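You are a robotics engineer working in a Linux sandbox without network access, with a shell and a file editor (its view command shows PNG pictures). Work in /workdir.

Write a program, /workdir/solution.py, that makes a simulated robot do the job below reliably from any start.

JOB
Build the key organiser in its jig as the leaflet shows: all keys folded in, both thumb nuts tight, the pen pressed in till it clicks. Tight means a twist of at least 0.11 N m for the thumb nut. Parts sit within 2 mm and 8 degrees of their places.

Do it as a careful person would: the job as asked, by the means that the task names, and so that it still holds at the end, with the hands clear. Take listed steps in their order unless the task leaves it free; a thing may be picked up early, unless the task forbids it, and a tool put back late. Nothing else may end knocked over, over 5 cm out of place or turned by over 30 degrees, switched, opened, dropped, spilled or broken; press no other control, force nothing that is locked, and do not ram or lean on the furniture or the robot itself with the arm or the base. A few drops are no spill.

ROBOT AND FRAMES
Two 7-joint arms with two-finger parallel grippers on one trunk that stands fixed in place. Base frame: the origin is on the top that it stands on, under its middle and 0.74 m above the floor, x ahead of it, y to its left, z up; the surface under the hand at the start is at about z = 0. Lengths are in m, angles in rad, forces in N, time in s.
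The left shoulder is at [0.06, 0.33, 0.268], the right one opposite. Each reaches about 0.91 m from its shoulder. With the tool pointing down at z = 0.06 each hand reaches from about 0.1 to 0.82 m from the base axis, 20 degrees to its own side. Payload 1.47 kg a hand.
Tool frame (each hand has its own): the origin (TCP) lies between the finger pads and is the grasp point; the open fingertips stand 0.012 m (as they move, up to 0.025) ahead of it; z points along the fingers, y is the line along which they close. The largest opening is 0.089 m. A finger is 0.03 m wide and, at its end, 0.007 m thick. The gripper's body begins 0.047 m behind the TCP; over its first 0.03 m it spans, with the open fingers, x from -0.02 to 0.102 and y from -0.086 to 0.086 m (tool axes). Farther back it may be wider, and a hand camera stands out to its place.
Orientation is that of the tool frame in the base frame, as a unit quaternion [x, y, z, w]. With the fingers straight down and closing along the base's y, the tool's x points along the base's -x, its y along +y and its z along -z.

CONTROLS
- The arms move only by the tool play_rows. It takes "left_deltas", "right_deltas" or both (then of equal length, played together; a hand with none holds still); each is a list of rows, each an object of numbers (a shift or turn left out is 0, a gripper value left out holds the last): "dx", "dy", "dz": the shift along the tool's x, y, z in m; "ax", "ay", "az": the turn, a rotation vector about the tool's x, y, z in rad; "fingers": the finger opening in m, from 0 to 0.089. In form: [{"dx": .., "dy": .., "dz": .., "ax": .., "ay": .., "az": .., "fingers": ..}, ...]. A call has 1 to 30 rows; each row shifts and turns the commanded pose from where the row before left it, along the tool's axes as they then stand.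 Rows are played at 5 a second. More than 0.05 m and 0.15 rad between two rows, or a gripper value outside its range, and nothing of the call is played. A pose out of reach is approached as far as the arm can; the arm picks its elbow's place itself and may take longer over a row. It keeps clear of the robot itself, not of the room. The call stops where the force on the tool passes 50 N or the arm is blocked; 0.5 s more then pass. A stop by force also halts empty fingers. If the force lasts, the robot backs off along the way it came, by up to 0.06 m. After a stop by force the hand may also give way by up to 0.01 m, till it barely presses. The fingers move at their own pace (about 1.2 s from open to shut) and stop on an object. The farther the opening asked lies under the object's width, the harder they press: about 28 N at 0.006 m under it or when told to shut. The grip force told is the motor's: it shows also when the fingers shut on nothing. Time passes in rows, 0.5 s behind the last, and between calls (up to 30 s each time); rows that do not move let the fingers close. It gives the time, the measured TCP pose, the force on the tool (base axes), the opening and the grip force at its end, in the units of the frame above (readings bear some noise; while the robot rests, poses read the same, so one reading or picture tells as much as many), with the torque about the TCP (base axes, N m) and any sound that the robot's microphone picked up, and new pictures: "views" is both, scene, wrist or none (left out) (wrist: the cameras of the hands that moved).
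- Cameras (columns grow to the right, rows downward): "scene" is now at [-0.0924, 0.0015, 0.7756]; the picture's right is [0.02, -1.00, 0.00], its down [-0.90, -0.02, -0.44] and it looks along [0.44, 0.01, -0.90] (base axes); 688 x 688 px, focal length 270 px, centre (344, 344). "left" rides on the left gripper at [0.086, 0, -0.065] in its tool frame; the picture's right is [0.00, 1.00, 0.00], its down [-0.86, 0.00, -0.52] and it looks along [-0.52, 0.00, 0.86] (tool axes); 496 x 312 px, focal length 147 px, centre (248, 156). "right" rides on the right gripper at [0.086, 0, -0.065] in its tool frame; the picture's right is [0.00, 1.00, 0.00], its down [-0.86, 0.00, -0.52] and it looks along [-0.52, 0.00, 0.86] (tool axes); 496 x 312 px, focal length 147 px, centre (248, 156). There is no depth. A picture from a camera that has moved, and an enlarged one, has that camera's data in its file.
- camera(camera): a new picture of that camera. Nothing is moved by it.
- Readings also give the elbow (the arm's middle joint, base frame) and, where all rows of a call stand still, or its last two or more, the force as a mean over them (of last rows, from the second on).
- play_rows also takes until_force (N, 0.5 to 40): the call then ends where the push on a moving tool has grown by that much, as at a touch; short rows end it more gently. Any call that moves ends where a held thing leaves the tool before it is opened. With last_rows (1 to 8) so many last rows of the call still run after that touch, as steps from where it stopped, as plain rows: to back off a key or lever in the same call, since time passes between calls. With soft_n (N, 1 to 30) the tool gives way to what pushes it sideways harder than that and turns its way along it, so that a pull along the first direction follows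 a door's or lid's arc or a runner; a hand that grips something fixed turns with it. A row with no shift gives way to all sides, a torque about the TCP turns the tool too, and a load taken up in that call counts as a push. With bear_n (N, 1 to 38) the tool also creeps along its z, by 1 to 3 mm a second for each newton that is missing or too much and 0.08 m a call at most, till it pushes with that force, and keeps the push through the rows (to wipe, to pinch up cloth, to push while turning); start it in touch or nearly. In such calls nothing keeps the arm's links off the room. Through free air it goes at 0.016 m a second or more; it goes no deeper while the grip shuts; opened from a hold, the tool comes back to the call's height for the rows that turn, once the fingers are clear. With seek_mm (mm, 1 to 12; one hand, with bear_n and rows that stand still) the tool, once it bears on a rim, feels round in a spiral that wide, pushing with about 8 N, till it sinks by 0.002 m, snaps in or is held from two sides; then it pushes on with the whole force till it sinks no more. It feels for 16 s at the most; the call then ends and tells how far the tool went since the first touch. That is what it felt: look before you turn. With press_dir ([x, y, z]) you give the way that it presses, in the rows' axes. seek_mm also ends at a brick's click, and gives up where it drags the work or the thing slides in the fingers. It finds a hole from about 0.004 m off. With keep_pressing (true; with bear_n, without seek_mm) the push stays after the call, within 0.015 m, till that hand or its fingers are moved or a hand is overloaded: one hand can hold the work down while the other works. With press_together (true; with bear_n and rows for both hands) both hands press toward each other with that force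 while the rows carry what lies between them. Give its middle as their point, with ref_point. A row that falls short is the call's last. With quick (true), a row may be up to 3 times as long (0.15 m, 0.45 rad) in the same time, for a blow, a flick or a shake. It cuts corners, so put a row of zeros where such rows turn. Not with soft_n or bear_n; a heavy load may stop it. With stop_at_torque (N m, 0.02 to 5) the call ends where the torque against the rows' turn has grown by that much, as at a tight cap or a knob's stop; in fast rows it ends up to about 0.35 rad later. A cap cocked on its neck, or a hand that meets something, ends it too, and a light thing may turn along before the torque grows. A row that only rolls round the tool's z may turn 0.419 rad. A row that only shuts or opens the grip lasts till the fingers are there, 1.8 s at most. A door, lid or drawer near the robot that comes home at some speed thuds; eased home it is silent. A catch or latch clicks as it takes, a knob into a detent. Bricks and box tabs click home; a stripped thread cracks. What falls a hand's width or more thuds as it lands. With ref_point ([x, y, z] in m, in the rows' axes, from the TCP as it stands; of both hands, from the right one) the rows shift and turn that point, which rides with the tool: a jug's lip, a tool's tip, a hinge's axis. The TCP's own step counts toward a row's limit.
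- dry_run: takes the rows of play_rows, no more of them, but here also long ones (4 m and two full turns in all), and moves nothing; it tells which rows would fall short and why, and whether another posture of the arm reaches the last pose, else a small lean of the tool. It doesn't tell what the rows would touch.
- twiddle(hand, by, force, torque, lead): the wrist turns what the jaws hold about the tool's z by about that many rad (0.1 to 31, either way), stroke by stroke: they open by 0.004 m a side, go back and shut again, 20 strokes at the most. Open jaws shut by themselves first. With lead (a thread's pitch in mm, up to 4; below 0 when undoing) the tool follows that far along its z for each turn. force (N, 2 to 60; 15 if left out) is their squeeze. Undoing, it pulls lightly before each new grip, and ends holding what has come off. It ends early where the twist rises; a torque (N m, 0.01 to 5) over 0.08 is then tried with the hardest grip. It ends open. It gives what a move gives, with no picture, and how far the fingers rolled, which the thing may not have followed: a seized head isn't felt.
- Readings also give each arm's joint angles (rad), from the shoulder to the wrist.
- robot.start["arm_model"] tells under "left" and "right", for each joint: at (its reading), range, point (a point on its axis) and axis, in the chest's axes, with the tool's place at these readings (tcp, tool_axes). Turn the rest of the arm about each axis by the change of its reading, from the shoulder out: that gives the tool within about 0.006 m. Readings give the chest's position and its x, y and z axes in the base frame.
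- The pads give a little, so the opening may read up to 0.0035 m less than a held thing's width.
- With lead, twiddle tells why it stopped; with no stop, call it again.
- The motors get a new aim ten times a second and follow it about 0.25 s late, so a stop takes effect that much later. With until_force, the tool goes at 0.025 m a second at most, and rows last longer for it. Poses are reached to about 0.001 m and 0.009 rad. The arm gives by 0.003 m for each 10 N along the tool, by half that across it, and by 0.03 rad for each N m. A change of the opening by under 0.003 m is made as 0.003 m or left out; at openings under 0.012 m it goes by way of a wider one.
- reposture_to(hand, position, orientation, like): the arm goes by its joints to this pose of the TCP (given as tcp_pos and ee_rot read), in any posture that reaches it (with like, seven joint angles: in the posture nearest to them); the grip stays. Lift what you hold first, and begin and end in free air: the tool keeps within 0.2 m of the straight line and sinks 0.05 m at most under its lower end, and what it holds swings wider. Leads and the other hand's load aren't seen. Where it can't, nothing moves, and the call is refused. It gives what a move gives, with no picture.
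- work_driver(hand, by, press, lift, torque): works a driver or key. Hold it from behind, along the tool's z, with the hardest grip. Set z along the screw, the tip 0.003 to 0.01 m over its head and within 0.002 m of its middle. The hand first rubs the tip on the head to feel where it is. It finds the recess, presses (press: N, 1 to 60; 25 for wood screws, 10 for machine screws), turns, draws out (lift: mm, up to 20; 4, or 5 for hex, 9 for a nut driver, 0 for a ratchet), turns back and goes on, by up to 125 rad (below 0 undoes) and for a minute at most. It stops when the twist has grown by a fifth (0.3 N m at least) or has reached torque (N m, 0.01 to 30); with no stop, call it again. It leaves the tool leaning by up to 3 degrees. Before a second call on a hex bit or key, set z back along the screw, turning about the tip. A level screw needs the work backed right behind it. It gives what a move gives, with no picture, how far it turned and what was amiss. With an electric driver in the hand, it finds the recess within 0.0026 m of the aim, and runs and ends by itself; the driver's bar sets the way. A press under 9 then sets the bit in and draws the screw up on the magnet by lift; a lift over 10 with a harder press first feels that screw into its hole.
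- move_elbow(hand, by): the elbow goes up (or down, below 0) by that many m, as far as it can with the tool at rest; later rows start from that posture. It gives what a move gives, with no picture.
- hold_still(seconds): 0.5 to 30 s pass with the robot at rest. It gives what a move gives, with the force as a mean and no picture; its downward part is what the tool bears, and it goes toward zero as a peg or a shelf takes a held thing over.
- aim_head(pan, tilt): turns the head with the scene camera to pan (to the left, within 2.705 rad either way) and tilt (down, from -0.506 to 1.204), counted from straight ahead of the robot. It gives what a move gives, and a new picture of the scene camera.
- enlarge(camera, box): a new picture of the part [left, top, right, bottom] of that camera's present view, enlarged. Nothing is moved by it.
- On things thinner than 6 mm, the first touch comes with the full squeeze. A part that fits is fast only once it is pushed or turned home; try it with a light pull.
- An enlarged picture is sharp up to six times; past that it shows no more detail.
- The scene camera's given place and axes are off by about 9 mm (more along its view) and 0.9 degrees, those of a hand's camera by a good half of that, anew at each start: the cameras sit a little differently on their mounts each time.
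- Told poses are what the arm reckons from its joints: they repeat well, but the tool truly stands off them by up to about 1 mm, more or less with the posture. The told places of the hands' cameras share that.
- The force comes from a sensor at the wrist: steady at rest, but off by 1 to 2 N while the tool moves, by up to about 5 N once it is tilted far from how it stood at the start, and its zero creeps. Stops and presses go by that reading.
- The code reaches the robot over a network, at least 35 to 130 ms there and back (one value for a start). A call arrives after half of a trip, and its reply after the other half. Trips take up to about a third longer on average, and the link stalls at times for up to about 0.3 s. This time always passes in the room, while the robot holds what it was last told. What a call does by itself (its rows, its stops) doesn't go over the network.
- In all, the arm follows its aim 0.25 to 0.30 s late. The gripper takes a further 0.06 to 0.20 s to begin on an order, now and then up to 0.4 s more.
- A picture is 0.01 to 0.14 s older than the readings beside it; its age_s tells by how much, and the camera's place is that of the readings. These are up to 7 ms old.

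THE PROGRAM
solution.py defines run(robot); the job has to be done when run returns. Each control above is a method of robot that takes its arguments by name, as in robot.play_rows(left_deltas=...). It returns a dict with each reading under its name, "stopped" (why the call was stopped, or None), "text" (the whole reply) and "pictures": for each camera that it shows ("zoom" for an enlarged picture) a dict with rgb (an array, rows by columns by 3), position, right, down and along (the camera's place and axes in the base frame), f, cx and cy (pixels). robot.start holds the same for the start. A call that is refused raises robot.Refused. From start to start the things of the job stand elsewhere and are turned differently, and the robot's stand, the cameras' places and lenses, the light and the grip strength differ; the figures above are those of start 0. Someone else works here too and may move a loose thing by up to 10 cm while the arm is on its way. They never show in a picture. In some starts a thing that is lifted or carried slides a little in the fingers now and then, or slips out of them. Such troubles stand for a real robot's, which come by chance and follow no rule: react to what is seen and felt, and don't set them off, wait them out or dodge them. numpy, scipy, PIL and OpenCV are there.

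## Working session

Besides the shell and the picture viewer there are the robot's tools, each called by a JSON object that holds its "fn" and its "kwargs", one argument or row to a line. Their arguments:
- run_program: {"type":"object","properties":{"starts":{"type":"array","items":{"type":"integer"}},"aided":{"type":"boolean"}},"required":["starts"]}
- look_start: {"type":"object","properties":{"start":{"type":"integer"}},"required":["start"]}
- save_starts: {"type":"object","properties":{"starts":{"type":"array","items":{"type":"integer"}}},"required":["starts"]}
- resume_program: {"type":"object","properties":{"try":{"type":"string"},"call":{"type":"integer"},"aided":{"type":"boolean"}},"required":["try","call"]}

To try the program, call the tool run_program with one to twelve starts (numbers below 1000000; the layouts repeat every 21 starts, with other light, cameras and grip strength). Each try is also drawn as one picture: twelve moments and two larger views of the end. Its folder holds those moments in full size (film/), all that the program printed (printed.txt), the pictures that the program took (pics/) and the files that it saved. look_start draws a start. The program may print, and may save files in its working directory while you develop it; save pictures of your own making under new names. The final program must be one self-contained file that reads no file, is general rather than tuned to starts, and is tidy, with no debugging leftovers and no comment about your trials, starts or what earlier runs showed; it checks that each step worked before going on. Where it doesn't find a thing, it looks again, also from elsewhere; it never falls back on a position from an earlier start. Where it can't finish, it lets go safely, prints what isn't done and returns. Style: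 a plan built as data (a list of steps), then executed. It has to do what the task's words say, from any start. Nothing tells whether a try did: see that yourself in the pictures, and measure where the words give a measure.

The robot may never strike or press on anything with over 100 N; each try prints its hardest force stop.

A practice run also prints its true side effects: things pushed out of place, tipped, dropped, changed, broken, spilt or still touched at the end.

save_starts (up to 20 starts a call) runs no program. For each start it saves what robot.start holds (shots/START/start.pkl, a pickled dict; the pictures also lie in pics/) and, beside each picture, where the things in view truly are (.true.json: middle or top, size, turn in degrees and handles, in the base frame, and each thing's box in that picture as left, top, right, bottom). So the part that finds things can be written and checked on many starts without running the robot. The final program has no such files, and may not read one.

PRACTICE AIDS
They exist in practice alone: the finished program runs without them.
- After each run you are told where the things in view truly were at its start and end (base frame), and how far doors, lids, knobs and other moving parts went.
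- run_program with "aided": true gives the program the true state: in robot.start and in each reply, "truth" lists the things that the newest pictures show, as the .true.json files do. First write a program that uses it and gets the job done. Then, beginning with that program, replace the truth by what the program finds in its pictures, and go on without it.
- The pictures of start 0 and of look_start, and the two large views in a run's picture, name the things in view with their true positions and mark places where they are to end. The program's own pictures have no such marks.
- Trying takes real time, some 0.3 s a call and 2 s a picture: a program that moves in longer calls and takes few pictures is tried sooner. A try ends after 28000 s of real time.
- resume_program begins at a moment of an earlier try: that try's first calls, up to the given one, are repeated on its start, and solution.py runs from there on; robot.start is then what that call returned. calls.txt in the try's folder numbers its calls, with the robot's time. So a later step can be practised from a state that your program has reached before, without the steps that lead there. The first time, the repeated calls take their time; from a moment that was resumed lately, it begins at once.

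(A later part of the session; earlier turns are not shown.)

```bash
cd /workdir; ls runs/004_start0; cut -c1-200 runs/004_start0/printed.txt | grep -v -e _ft_ -e _finger_ | awk 'NR<48 || NR>82' | head -100; python3 - <<'E'
import pickle,numpy as np
from scipy.spatial.transform import Rotation as Rot
np.set_printoptions(precision=4,suppress=True,linewidth=200)
L=pickle.load(open('runs/004_start0/log.pkl','rb'))
print(L[0]['keys'])
for l in L:
    if l['tag']=='ba':
        h=l['h'];p=l['pic'];d=l['read'];R=Rot.from_quat(d[h+'_ee_rot']).as_matrix()
        C=np.c_[p['right'],p['down'],p['along']]
        Rt=C@np.array([[0,-0.8550,-0.5187],[1,0,0],[0,-0.5187,0.8550]]).T
        print(h,np.round(R.T@(p['position']-d[h+'_tcp_pos'])*1000,1),np.round(Rt.T@(p['position']-d[h+'_tcp_pos'])*1000,1),np.round(np.degrees(Rot.from_matrix(R.T@Rt).as_rotvec()),2),p['f'],p['cx'],p['cy'])
E
```

```text
calls.txt
film
film.png
log.pkl
pics
printed.txt
solution.py
right err mm [ 0.1 -0.5 -0.4] deg [ 0.11 -0.11  0.  ] None [0.066, -0.578, 0.023, 2.36, 0.014, 1.358, -3.061]
left err mm [-0.3 -0.5  0. ] deg [ 0.   -0.23  0.11] None [1.038, -1.066, -0.721, 2.546, -0.618, 1.536, -2.48]
left err mm [-0.3  0.5 -0.8] deg [0.11 0.23 0.11] None [1.021, -1.014, -1.016, 2.789, -0.873, 1.227, -2.438]
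left err mm [0.4 0.4 0. ] deg [0.11 0.23 0.  ] None [1.084, -0.913, -1.22, 2.719, -0.977, 1.112, -2.503]
left err mm [-0.3 -0.7  0.6] deg [-0.11  0.23 -0.34] None [1.019, -1.016, -1.012, 2.916, -0.909, 1.145, -2.339]
left err mm [-0.1  0.7 -0.2] deg [0.11 0.   0.  ] None [1.03, -0.956, -1.114, 2.827, -0.953, 1.121, -2.424]
left err mm [-0.3 -0.6  0. ] deg [-0.04  0.11  0.24] None [0.949, -0.846, -1.04, 2.841, -0.857, 1.023, -1.792]
left err mm [ 0.4  0.2 -0.2] deg [0.   0.   0.02] None [0.843, -0.737, -0.939, 2.855, -0.742, 0.93, -1.192]
left err mm [ 0.   0.  -0.2] deg [0.  0.  0.1] None [0.723, -0.654, -0.813, 2.871, -0.623, 0.86, -0.583]
left err mm [-0.4 -0.1 -0.2] deg [ 0.15 -0.12  0.14] None [0.571, -1.107, -0.859, 3.101, -1.084, 0.845, -1.421]
left err mm [0.1 0.7 0.2] deg [ 0.04 -0.3  -0.29] None [1.122, -0.712, -0.866, 2.78, -0.906, 1.237, -2.236]
left err mm [-0.6 -0.2  0.4] deg [ 0.08  0.07 -0.25] None [0.911, -1.168, -1.236, 2.787, -0.796, 1.138, -2.691]
left err mm [ 0.9  0.3 -0.4] deg [0.04 0.04 0.23] None [1.363, -0.782, -1.311, 2.541, -0.663, 1.347, -2.529]
left err mm [ 0.5 -0.1  0.2] deg [ 0.13  0.18 -0.1 ] None [0.785, -1.134, -1.012, 3.018, -1.157, 1.009, -2.386]
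left err mm [-0.3 -0.2  0.2] deg [ 0.11 -0.34  0.  ] None [1.002, -1.063, -0.808, 2.67, -0.7, 1.407, -2.477]
left err mm [ 0.1 -0.3  0.5] deg [0.11 0.11 0.  ] None [1.801, 0.195, -0.944, 2.131, 0.202, 0.906, -2.402]
left err mm [-0.3  0.2  0. ] deg [-0.11  0.11  0.  ] None [1.709, 0.358, -0.84, 2.19, 0.4, 0.745, -2.541]
0.089 0.0888 0.0 45.1
0.06 0.06 0.1 47.6
0.04 0.04 0.1 50.0
0.026 0.026 0.0 52.3
0.018 0.018 0.1 54.4
0.006 0.006 0.0 56.7
0.0 0.0 22.2 58.8
left err mm [ 0.2 -0.2 -0.1] deg [ 0.11 -0.23  0.46] None [1.621, 0.464, -0.73, 2.196, 0.508, 0.651, -2.604]
touch 0.0 [0.3605, -0.0401, 0.0247] [0.4, -0.2, 0.6] stopped in row 7 (left hand): the force on the tool changed by as much as was asked; the commanded pose now lies on the row's line, as far along as
    [0.3605, -0.04, 0.0247] [0.5, -0.3, 0.5]
left err mm [ 0.5 -0.2 -0.2] deg [ 0.    0.23 -0.11] None [1.602, 0.461, -0.714, 2.192, 0.504, 0.656, -2.615]
touch 0.026 [0.3602, -0.0405, 0.0254] [0.0, -0.2, 0.8] stopped in row 7 (left hand): the force on the tool changed by as much as was asked; the commanded pose now lies on the row's line, as far along 
    [0.3602, -0.0405, 0.0254] [0.1, -0.3, 0.6]
left err mm [-0.2  0.3  0. ] deg [ 0.    0.23 -0.11] None [1.597, 0.454, -0.707, 2.197, 0.496, 0.651, -2.608]
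touch 0.06 [0.3601, -0.04, 0.0214] [-0.3, 0.2, 0.4] stopped in row 9 (left hand): the force on the tool changed by as much as was asked; the commanded pose now lies on the row's line, as far along as 
    [0.3601, -0.04, 0.0214] [-0.1, 0.2, 0.3]
left err mm [-0.7  0.1 -0.4] deg [ 0.   -0.34 -0.11] None [1.593, 0.449, -0.698, 2.204, 0.482, 0.637, -2.594]
touch 0.089 [0.3599, -0.0398, 0.0126] [0.7, -0.4, 0.7] stopped in row 13 (left hand): the force on the tool changed by as much as was asked; the commanded pose now lies on the row's line, as far along
    [0.3599, -0.0398, 0.0126] [0.5, -0.2, 0.6]
left err mm [ 0.3  1.2 -0.3] deg [ 0.   -0.11  0.  ] None [1.728, 0.009, -0.841, 1.972, 0.005, 1.164, -2.258]
left err mm [ 1.  -1.1  0.2] deg [-0.23  0.34  0.  ] None [1.103, -1.105, -0.796, 2.382, -0.689, 1.677, -2.553]
right err mm [1.  0.4 0.3] deg [ 0.   -0.11  0.  ] None [0.243, -0.632, 0.145, 2.529, 0.091, 1.239, -2.81]
right err mm [-1.1 -0.6 -0.3] deg [0.   0.11 0.  ] None [0.241, -0.473, 0.185, 2.786, 0.115, 0.829, -2.813]
right err mm [ 0.2  0.2 -0.1] deg [-0.11  0.23  0.  ] None [0.237, -0.23, 0.234, 2.69, 0.086, 0.684, -2.742]
right err mm [-0.4  0.7 -0.4] deg [ 0.23 -0.11  0.  ] None [0.244, -0.56, 0.138, 2.948, 0.112, 0.749, -2.862]
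right err mm [-0.6 -1.2  0.2] deg [0.   0.   0.11] None [0.253, -0.391, 0.176, 2.827, 0.105, 0.702, -2.805]
right err mm [ 0.2  0.2 -0.6] deg [ 0.04  0.11 -0.24] None [0.117, -0.394, 0.33, 2.82, 0.195, 0.707, -2.166]
right err mm [-0.1 -0.5  0.7] deg [0.16 0.01 0.14] None [0.014, -0.415, 0.438, 2.819, 0.267, 0.721, -1.531]
right err mm [-0.2  0.7  0. ] deg [-0.2  -0.11 -0.41] None [-0.124, -0.445, 0.597, 2.813, 0.365, 0.738, -0.888]
right err mm [ 0.6 -0.3 -0.1] deg [0.04 0.12 0.32] None [0.192, -0.707, 0.433, 3.063, 0.215, 0.447, -1.709]
right_joint angles: [0.51, -0.635, -0.211, 2.44, -0.127, 1.33, -2.773]
right_elbow: [-0.05, -0.404, 0.5338]
right joints allow a turn about the tool's z of: [6.283, -1.571]
chest position: [0.0001, -0.0001, 0.268]
chest axes: [[1.0, 0.0, 0.0], [0.0, 1.0, 0.0], [0.0, 0.0, 1.0]]
head pan, tilt: [0.023, 1.115]
left hand would fall short: row 1 (row 1: the arm would meet the robot's body; short by 0.216 m and 0.0 rad; no clear posture reaches the last pose from here)
{'stopped': None, 'text': "left hand would fall short: row 1 (row 1: the arm would meet the robot's body; short by 0.0 m and 1.676 rad; another posture of the arm reaches the last pose)", 'left hand w
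['stopped', 'text', '2.00 times; it has an f, cx and cy of its own', 'truth', 'pictures']
left [ 86.6  -0.2 -65. ] [ 86.7  -0.4 -64.9] [0.05 0.05 0.11] 294.3 248.0 156.0
left [ 86.8  -0.3 -64.9] [ 86.9  -0.3 -64.8] [ 0.03  0.05 -0.01] 294.3 248.0 156.0
left [ 86.7  -0.1 -64.9] [ 86.7  -0.2 -64.9] [-0.06  0.02  0.08] 294.3 248.0 156.0
left [ 86.6  -0.1 -65.1] [ 86.6  -0.2 -65. ] [0.03 0.06 0.03] 294.3 248.0 156.0
left [ 86.6   0.2 -64.8] [ 86.6   0.1 -64.8] [ 0.06 -0.03  0.06] 294.3 248.0 156.0
left [ 86.7   0.4 -65. ] [ 86.8   0.2 -64.9] [ 0.18  0.05 -0.01] 294.3 248.0 156.0
left [ 86.4   0.4 -64.7] [ 86.6   0.3 -64.5] [0.1  0.14 0.03] 294.3 248.0 156.0
left [ 86.4   0.2 -65.1] [ 86.5   0.  -65. ] [0.07 0.09 0.04] 294.3 248.0 156.0
left [ 86.7  -0.1 -64.8] [ 86.7  -0.3 -64.7] [0.02 0.04 0.08] 294.3 248.0 156.0
left [ 86.5  -0.1 -64.7] [ 86.5  -0.2 -64.8] [-0.02 -0.02  0.11] 294.3 248.0 156.0
left [ 86.9  -0.1 -64.7] [ 87.   -0.3 -64.7] [0.05 0.01 0.07] 294.3 248.0 156.0
left [ 86.7  -0.3 -65. ] [ 86.8  -0.2 -65. ] [-0.01  0.06 -0.05] 294.3 248.0 156.0
right [ 86.1   0.3 -65.2] [ 86.2   0.3 -65.1] [-0.02  0.08  0.03] 294.3 248.0 156.0
right [ 86.1   0.5 -65.2] [ 86.    0.5 -65.2] [-0.06 -0.04  0.01] 294.3 248.0 156.0
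right [ 85.8   0.5 -65.3] [ 85.8   0.4 -65.3] [-0.02  0.02  0.09] 294.3 248.0 156.0
right [ 86.    0.4 -65.3] [ 86.    0.3 -65.3] [-0.03  0.03  0.09] 294.3 248.0 156.0
right [ 86.5   0.1 -65.2] [ 86.5   0.3 -65.2] [-0.12  0.03 -0.07] 294.3 248.0 156.0
right [ 86.5   0.6 -65.1] [ 86.6   0.6 -64.9] [-0.09  0.1   0.05] 294.3 248.0 156.0
right [ 86.7  -0.  -65.3] [ 86.9   0.  -64.9] [-0.09  0.21  0.02] 294.3 248.0 156.0
right [ 86.4   0.2 -65.1] [ 86.5   0.3 -64.9] [-0.09  0.09 -0.01] 294.3 248.0 156.0
right [ 85.9   0.4 -65.4] [ 86.    0.3 -65.3] [0.06 0.05 0.01] 294.3 248.0 156.0
right [ 86.2   0.3 -65.4] [ 86.2   0.2 -65.4] [-0.05  0.02  0.07] 294.3 248.0 156.0
right [ 86.3   0.4 -65.3] [ 86.4   0.3 -65.2] [0.05 0.04 0.04] 294.3 248.0 156.0
right [ 86.    0.5 -65.1] [ 86.    0.5 -65.1] [-0.02 -0.    0.03] 294.3 248.0 156.0
```

```bash
cd /workdir; cat > dev/ba.py <<'E'
import pickle,numpy as np,cv2,sys
from scipy.spatial.transform import Rotation as Rot
from scipy.optimize import least_squares
from scipy.sparse import lil_matrix
np.set_printoptions(precision=3,suppress=True,linewidth=200)
MR=np.array([[0,-0.8550,-0.5187],[1,0,0],[0,-0.5187,0.8550]]); u,_,vt=np.linalg.svd(MR); MR=u@vt
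MP=np.array([0.086,0,-0.065])
def orth(C):
    u,_,vt=np.linalg.svd(C);return u@vt
def ba(L,h,mode,verbose=True,sp=0.0003,sr=0.001):
    V=[l for l in L if l['h']==h and l['tag'] in('ba',)]
    sift=cv2.SIFT_create(contrastThreshold=0.02); F=[]
    T=[]
    for l in V:
        p=l['pic'];g=cv2.cvtColor(p['rgb'],cv2.COLOR_RGB2GRAY)
        m=cv2.erode((cv2.GaussianBlur(g,(0,0),3)>50).astype(np.uint8),np.ones((15,15)))
        k,d=sift.detectAndCompute(g,m); F.append((np.array([x.pt for x in k])-0.25+0.5,d))
        Rt=orth(np.c_[p['right'],p['down'],p['along']])@MR.T
        t=p['position']-Rt@MP if mode=='cam' else np.array(l['read'][h+'_tcp_pos'])
        T.append((Rt,t))
    f=V[0]['pic']['f']
    def ray(i,uv):
        d=np.c_[(uv-[248,156])/f,np.ones(len(uv))]@(T[i][0]@MR).T
        return T[i][1]+T[i][0]@MP,d
    pairs=[]
    bf=cv2.BFMatcher()
    for i in range(len(V)):
        for j in range(i+1,len(V)):
            ms=[m for m,n in bf.knnMatch(F[i][1],F[j][1],k=2) if m.distance<0.7*n.distance]
            if len(ms)<8: continue
            a=F[i][0][[m.queryIdx for m in ms]];b=F[j][0][[m.trainIdx for m in ms]]
            o,d=ray(i,a);A=o+d*((0.008-o[2])/d[:,2:]);o,d=ray(j,b);Bq=o+d*((0.008-o[2])/d[:,2:])
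            ok=np.linalg.norm(A-Bq-np.median(A-Bq,0),axis=1)<0.008
            if ok.sum()>=8: pairs.append((i,j,a[ok][:150],b[ok][:150]))
    n=len(V)
    def cams(x):
        out=[]
        for i in range(n):
            e=x[7+6*i:13+6*i]
            Rt=Rot.from_rotvec(e[3:]*sr).as_matrix()@T[i][0]; t=T[i][1]+e[:3]*sp
            out.append((Rt@Rot.from_rotvec(x[3:6]*0.01).as_matrix()@MR,t+Rt@(MP+x[:3]*0.001)))
        return out
    def res(x,pts=False):
        C=cams(x);r=[];P=[];ff=f*(1+x[6]*0.01)
        for i,j,a,b in pairs:
            da=np.c_[(a-[248,156])/ff,np.ones(len(a))]@C[i][0].T; db=np.c_[(b-[248,156])/ff,np.ones(len(a))]@C[j][0].T
            da/=np.linalg.norm(da,axis=1)[:,None];db/=np.linalg.norm(db,axis=1)[:,None]
            base=C[j][1]-C[i][1]; nn=np.cross(da,db); s=np.linalg.norm(nn,axis=1)
            ta=np.einsum('ij,ij->i',np.cross(base,db),nn)/s**2; X=C[i][1]+da*ta[:,None]; P.append(X)
            r.append((nn@base)/s/0.17*f/0.4)
            # plane terms: table (z0) and felt (z0+8mm)
            if PL is not None:
                z=PL[len(P)-1]; k=np.isfinite(z); zz=z[k]+x[-3]*0.001+(X0[len(P)-1][k,:2]-XM)@x[-2:]*0.001
                A=C[i][1]+da[k]*((zz-C[i][1][2])/da[k,2])[:,None]; Bq=C[j][1]+db[k]*((zz-C[j][1][2])/db[k,2])[:,None]
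                r.append(((A-Bq)[:,:2]/0.17*f/0.6).ravel())
        if pts: return P
        return np.concatenate(r+[x[7:-3],x[6:7]*FW,x[-3:]*[ZW,0.3,0.3]])
    PL=None;FW=100;ZW=0.01
    x=np.zeros(10+6*n)
    s=least_squares(res,x,loss='soft_l1',max_nfev=15); x=s.x
    X0=res(x,True); allz=np.concatenate(X0)[:,2]; XM=np.concatenate(X0)[:,:2].mean(0)
    hist,e=np.histogram(allz*1000,np.arange(-5,20,1.0))
    if verbose: print(h,mode,'mount mm',x[:3],'deg',np.degrees(x[3:6]*0.01),'cost',s.cost,'z hist',hist)
    z0=np.median(allz[np.abs(allz)<0.003])
    PL=[np.where(np.abs(X[:,2]-z0)<0.002,0,np.where(np.abs(X[:,2]-z0-0.008)<0.002,0.008,np.nan)) for X in X0]
    for FW in (100,0.1):
        s=least_squares(res,x,loss='soft_l1',max_nfev=15); x=s.x
        print('   mount mm',x[:3],'deg',np.degrees(x[3:6]*0.01),'f%',round(x[6],3),'plane',x[-3:],'cost',round(s.cost),len(s.fun),'view rms mm',np.std(x[7:-3].reshape(-1,6)[:,:3],0)*sp*1000,'deg',np.degrees(np.std(x[7:-3].reshape(-1,6)[:,3:],0)*sr))
        if FW==100: out=(Rot.from_rotvec(x[3:6]*0.01).as_matrix()@MR,MP+x[:3]*0.001,cams(x),x[-3:])
    return out
if __name__=='__main__':
    L=pickle.load(open(sys.argv[1]+'/log.pkl','rb'))
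    o={}
    for h in('left','right'):
        for mode in('cam','tcp'): o[h,mode]=ba(L,h,mode)
    pickle.dump(o,open(sys.argv[1]+'/ba.pkl','wb'))
E
time python3 dev/ba.py runs/004_start0; grep touch runs/004_start0/printed.txt | cut -c1-70;  grep touch runs/004_start0/printed.txt | head -1; python3 - <<'E'
import pickle,numpy as np
from PIL import Image
L=pickle.load(open('/workdir/runs/004_start0/log.pkl','rb'))
ims=[l['pic']['rgb'] for l in L if l['tag']=='fing']
ims=[ims[i] for i in (0,1,3,6,7,9,11,13)]
m=np.vstack([np.hstack(ims[i:i+2]) for i in (0,2,4,6)])
m=(255*(m/255.)**0.6).astype(np.uint8)
Image.fromarray(m).save('/workdir/pics/m.png')
E
```

```text
left cam mount mm [-4.484  0.728  0.211] deg [-0.223  0.779  0.103] cost 3426.260710527699 z hist [   7   13   17   29   43   63  113  198  143   97   84   71  112  256 1333 1318  258   88   64   26   31   53   62   44]
   mount mm [-67.79    0.267  48.814] deg [-0.395  2.132  0.283] f% -0.002 plane [75.505  7.904  1.244] cost 2981 12142 view rms mm [9.332 9.54  7.92 ] deg [0.211 0.357 0.267]
   mount mm [-86.647   0.102  64.034] deg [-1.974 17.64  -0.007] f% -5.886 plane [99.469 20.13   1.703] cost 2268 12142 view rms mm [12.167 12.356 10.353] deg [0.936 1.39  0.954]
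left tcp mount mm [-3.069  0.671 -0.147] deg [-0.22   0.785  0.098] cost 3471.6588608890634 z hist [  16   25   40   45   92  170  191   99   82   67   95  143  513 1949  528  138   74   39   26   33   64   54   46   43]
   mount mm [-31.473   0.583  21.784] deg [-0.257  1.037  0.169] f% -0.175 plane [34.205  5.031  2.163] cost 3604 12181 view rms mm [4.159 4.309 3.52 ] deg [0.053 0.059 0.046]
   mount mm [-76.017   0.134  55.756] deg [-0.625  3.828  0.346] f% -3.681 plane [84.825  6.923  0.535] cost 2962 12181 view rms mm [10.559 10.75   8.893] deg [0.437 0.716 0.632]
right cam mount mm [ 2.111  0.49  -3.915] deg [ 0.162 -0.447 -0.34 ] cost 2436.827908594916 z hist [  11    6   19   27   56  168  490  454  194   94   48   54   88  494 4269 1026  143   78  109   48    9    8   13   10]
   mount mm [-25.093   0.28   16.152] deg [ 0.15  -0.286 -0.337] f% -0.01 plane [32.018  8.748 -2.255] cost 3416 22564 view rms mm [3.89  3.883 3.292] deg [0.03  0.067 0.038]
   mount mm [-25.955   0.307  16.91 ] deg [ 0.159 -0.231 -0.319] f% -0.402 plane [32.579  7.618 -1.781] cost 3402 22564 view rms mm [3.976 3.962 3.362] deg [0.036 0.087 0.055]
right tcp mount mm [ 1.957  0.477 -3.583] deg [ 0.163 -0.449 -0.342] cost 2416.480019211055 z hist [   6   10    5   24   34   73  235  547  377  154   76   48   57  139 1410 3983  396  104   90   94   21    9   11   10]
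   mount mm [-8.167  0.404  4.055] deg [ 0.162 -0.352 -0.334] f% -0.339 plane [13.613  4.019 -0.387] cost 3715 22534 view rms mm [1.666 1.615 1.389] deg [0.015 0.027 0.02 ]
   mount mm [-25.409   0.32   16.681] deg [ 0.157 -0.235 -0.321] f% -0.411 plane [32.423  7.564 -1.76 ] cost 3376 22534 view rms mm [4.    3.908 3.338] deg [0.036 0.086 0.055]
touch 0.0 [0.3605, -0.0401, 0.0247] [0.4, -0.2, 0.6] stopped in row 7 
touch 0.026 [0.3602, -0.0405, 0.0254] [0.0, -0.2, 0.8] stopped in row 
touch 0.06 [0.3601, -0.04, 0.0214] [-0.3, 0.2, 0.4] stopped in row 9 (
touch 0.089 [0.3599, -0.0398, 0.0126] [0.7, -0.4, 0.7] stopped in row 
touch 0.0 [0.3601, -0.04, 0.0246] [-0.3, 0.4, 0.5] stopped in row 7 (r
touch 0.026 [0.3594, -0.0399, 0.0256] [-0.1, 0.4, 0.1] stopped in row 
touch 0.06 [0.3607, -0.0398, 0.0214] [-0.2, 0.2, 0.4] stopped in row 9
touch 0.089 [0.3601, -0.0405, 0.0124] [0.1, 0.5, 0.4] stopped in row 1
touch 0.0 [0.3605, -0.0401, 0.0247] [0.4, -0.2, 0.6] stopped in row 7 (left hand): the force on the tool changed by as much as was asked; the commanded pose now lies on the row's line, as far along as the tool got 0.0 [0.3, -0.1, -0.3]
real	2m16.322s
user	2m51.966s
sys	0m0.986s
```

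View /workdir/pics/m.png

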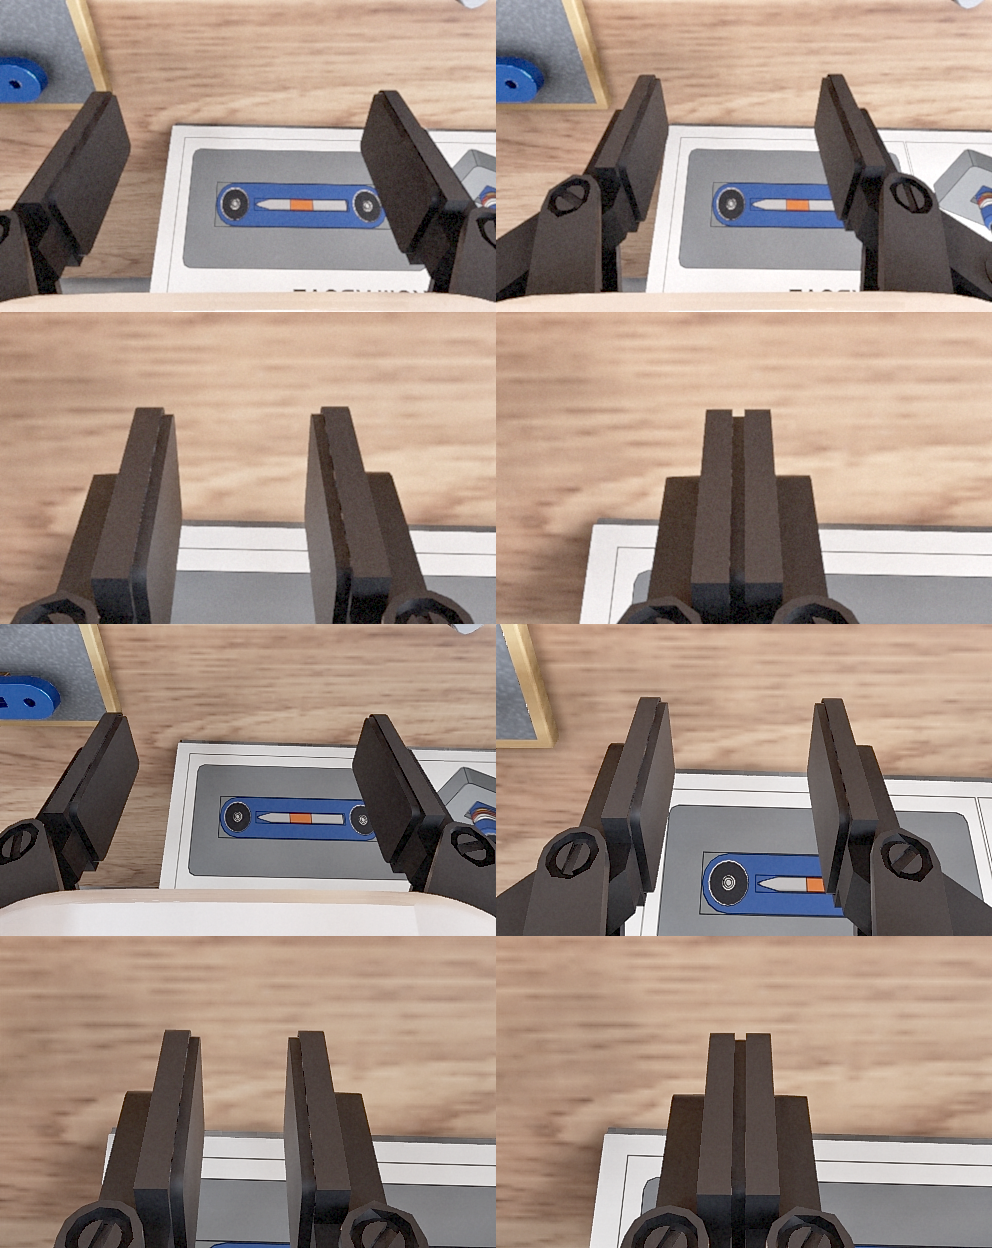

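```bash
cd /workdir; python3 - <<'E'
s=open('dev/ba.py').read()
s=s.replace("r.append((nn@base)/s/0.17*f/0.4)","r.append((nn@base)/s/DIST(C,i,j,da,db)*f/0.4)")
s=s.replace("r.append(((A-Bq)[:,:2]/0.17*f/0.6).ravel())","r.append(((A-Bq)[:,:2]/np.linalg.norm(A-C[i][1],axis=1)[:,None]*f/0.6).ravel())")
s=s.replace("return np.concatenate(r+[x[7:-3],x[6:7]*FW,x[-3:]*[ZW,0.3,0.3]])","r=np.concatenate(r); r=np.sign(r)*np.sqrt(np.log1p(r**2))*0.5\n        return np.concatenate([r,x[7:-3],x[6:7]*FW,x[-3:]*[ZW,0.3,0.3]])")
s=s.replace(",loss='soft_l1',max_nfev=15",",max_nfev=12")
s=s.replace("    def res(x,pts=False):","    def DIST(C,i,j,da,db): return 0.5*((0.005-C[i][1][2])/da[:,2]+(0.005-C[j][1][2])/db[:,2])\n    def res(x,pts=False):")
s=s.replace("[:150]","[:80]")
open('dev/ba.py','w').write(s)
E
export OMP_NUM_THREADS=1; time python3 dev/ba.py runs/004_start0
```

```text
left cam mount mm [-3.421  0.629 -1.011] deg [-0.224  0.816  0.038] cost 276.3039636051655 z hist [  12   19   22   34   74  117  158   79   64   45   50   94  266 1538  708  119   53   40   17   22   34   37   32   28]
   mount mm [-3.395  0.631 -1.057] deg [-0.228  0.827  0.048] f% 0.0 plane [0.765 1.31  0.64 ] cost 465 9993 view rms mm [0.088 0.178 0.119] deg [0.014 0.013 0.016]
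   mount mm [-3.211  0.629 -1.282] deg [-0.227  0.811  0.045] f% 0.216 plane [0.784 1.637 0.726] cost 465 9993 view rms mm [0.092 0.175 0.12 ] deg [0.015 0.012 0.018]
left tcp mount mm [-2.851  0.636 -0.761] deg [-0.224  0.816  0.084] cost 275.36654908962254 z hist [  13   24   25   41   83  156  121   70   60   46   62  113  437 1745  335   89   47   29   17   26   36   34   29   36]
   mount mm [-2.834  0.604 -0.81 ] deg [-0.228  0.829  0.073] f% 0.0 plane [0.451 1.26  0.776] cost 464 9970 view rms mm [0.104 0.154 0.097] deg [0.013 0.013 0.016]
   mount mm [-2.654  0.603 -1.03 ] deg [-0.227  0.813  0.071] f% 0.211 plane [0.469 1.579 0.859] cost 463 9970 view rms mm [0.103 0.153 0.103] deg [0.014 0.012 0.018]
right cam mount mm [ 3.521  0.542 -5.835] deg [ 0.153 -0.443 -0.33 ] cost 175.54779911546797 z hist [   5   11   15   33   87  303  320  124   62   25   20   37  138 2001 1480   91   36   46   41    3    2    4    3   12]
   mount mm [ 3.49   0.569 -5.827] deg [ 0.165 -0.438 -0.333] f% 0.0 plane [1.013 2.123 0.796] cost 338 14099 view rms mm [0.074 0.105 0.128] deg [0.008 0.009 0.009]
   mount mm [ 3.528  0.566 -5.868] deg [ 0.165 -0.442 -0.335] f% 0.038 plane [1.016 2.195 0.745] cost 338 14099 view rms mm [0.075 0.105 0.128] deg [0.008 0.009 0.01 ]
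right tcp mount mm [ 3.91   0.557 -5.834] deg [ 0.159 -0.437 -0.321] cost 175.02892307718355 z hist [   4   11   16   40  110  349  278  104   47   24   20   48  183 2554  892   75   33   58   26    5    0    4    3   18]
   mount mm [ 3.893  0.578 -5.818] deg [ 0.167 -0.435 -0.324] f% 0.0 plane [0.837 1.974 0.729] cost 337 14099 view rms mm [0.113 0.062 0.082] deg [0.008 0.009 0.009]
   mount mm [ 3.923  0.575 -5.85 ] deg [ 0.167 -0.438 -0.325] f% 0.03 plane [0.839 2.033 0.688] cost 337 14099 view rms mm [0.114 0.062 0.082] deg [0.008 0.009 0.009]
real	1m23.444s
user	1m30.955s
sys	0m0.543s
```

```bash
cd /workdir; cat > dev/rect0.py <<'E'
import pickle,json,numpy as np,cv2
from PIL import Image
import sys; sys.path.insert(0,'dev')
from ba import MR,MP,orth
BA=pickle.load(open('runs/004_start0/ba.pkl','rb'))
def cam(path,h):
    p=json.load(open(path+'.json')); rgb=np.array(Image.open(path+'.png').convert('RGB'))
    Rt=orth(np.c_[p['right'],p['down'],p['along']])@MR.T; t=np.array(p['position'])-Rt@MP
    R,m=BA[h,'cam'][:2]
    return rgb,Rt@R,t+Rt@m,p['f'],p['cx'],p['cy']
def rect(c,centre,yaw,w,hh,ppm,grid=5):
    rgb,R,o,f,cx,cy=c
    xs=(np.arange(int(w*ppm))+0.5)/ppm-w/2; ys=hh/2-(np.arange(int(hh*ppm))+0.5)/ppm
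    X,Y=np.meshgrid(xs,ys);a=np.radians(yaw)
    P=np.dstack([centre[0]+(X*np.cos(a)-Y*np.sin(a))/1000,centre[1]+(X*np.sin(a)+Y*np.cos(a))/1000,0*X+centre[2]])
    q=(P-o)@R
    im=cv2.remap(rgb,(cx-0.5+f*q[...,0]/q[...,2]).astype('f4'),(cy-0.5+f*q[...,1]/q[...,2]).astype('f4'),cv2.INTER_CUBIC)
    for gx in np.arange(-200,200,grid):
        for gy in np.arange(-200,200,grid):
            if abs(gx)<w/2 and abs(gy)<hh/2: cv2.circle(im,(int((gx+w/2)*ppm),int((hh/2-gy)*ppm)),3 if gx==0 and gy==0 else 1,(0,255,0),-1)
    return im
if __name__=='__main__':
    d='runs/003_start0/pics/'
    a=rect(cam(d+'010_zoom','right'),[0.280,-0.182,0.019],-90,64,28,20)
    b=rect(cam(d+'004_zoom','right'),[0.380,-0.21,0.025],-90,128,32,10)
    c=rect(cam(d+'006_zoom','right'),[0.330,-0.21,0.0135],-90,80,22,16)
    Image.fromarray(np.vstack([a,b,c])).save('pics/m.png')
E
python3 dev/rect0.py
```

```text
(no output)
```

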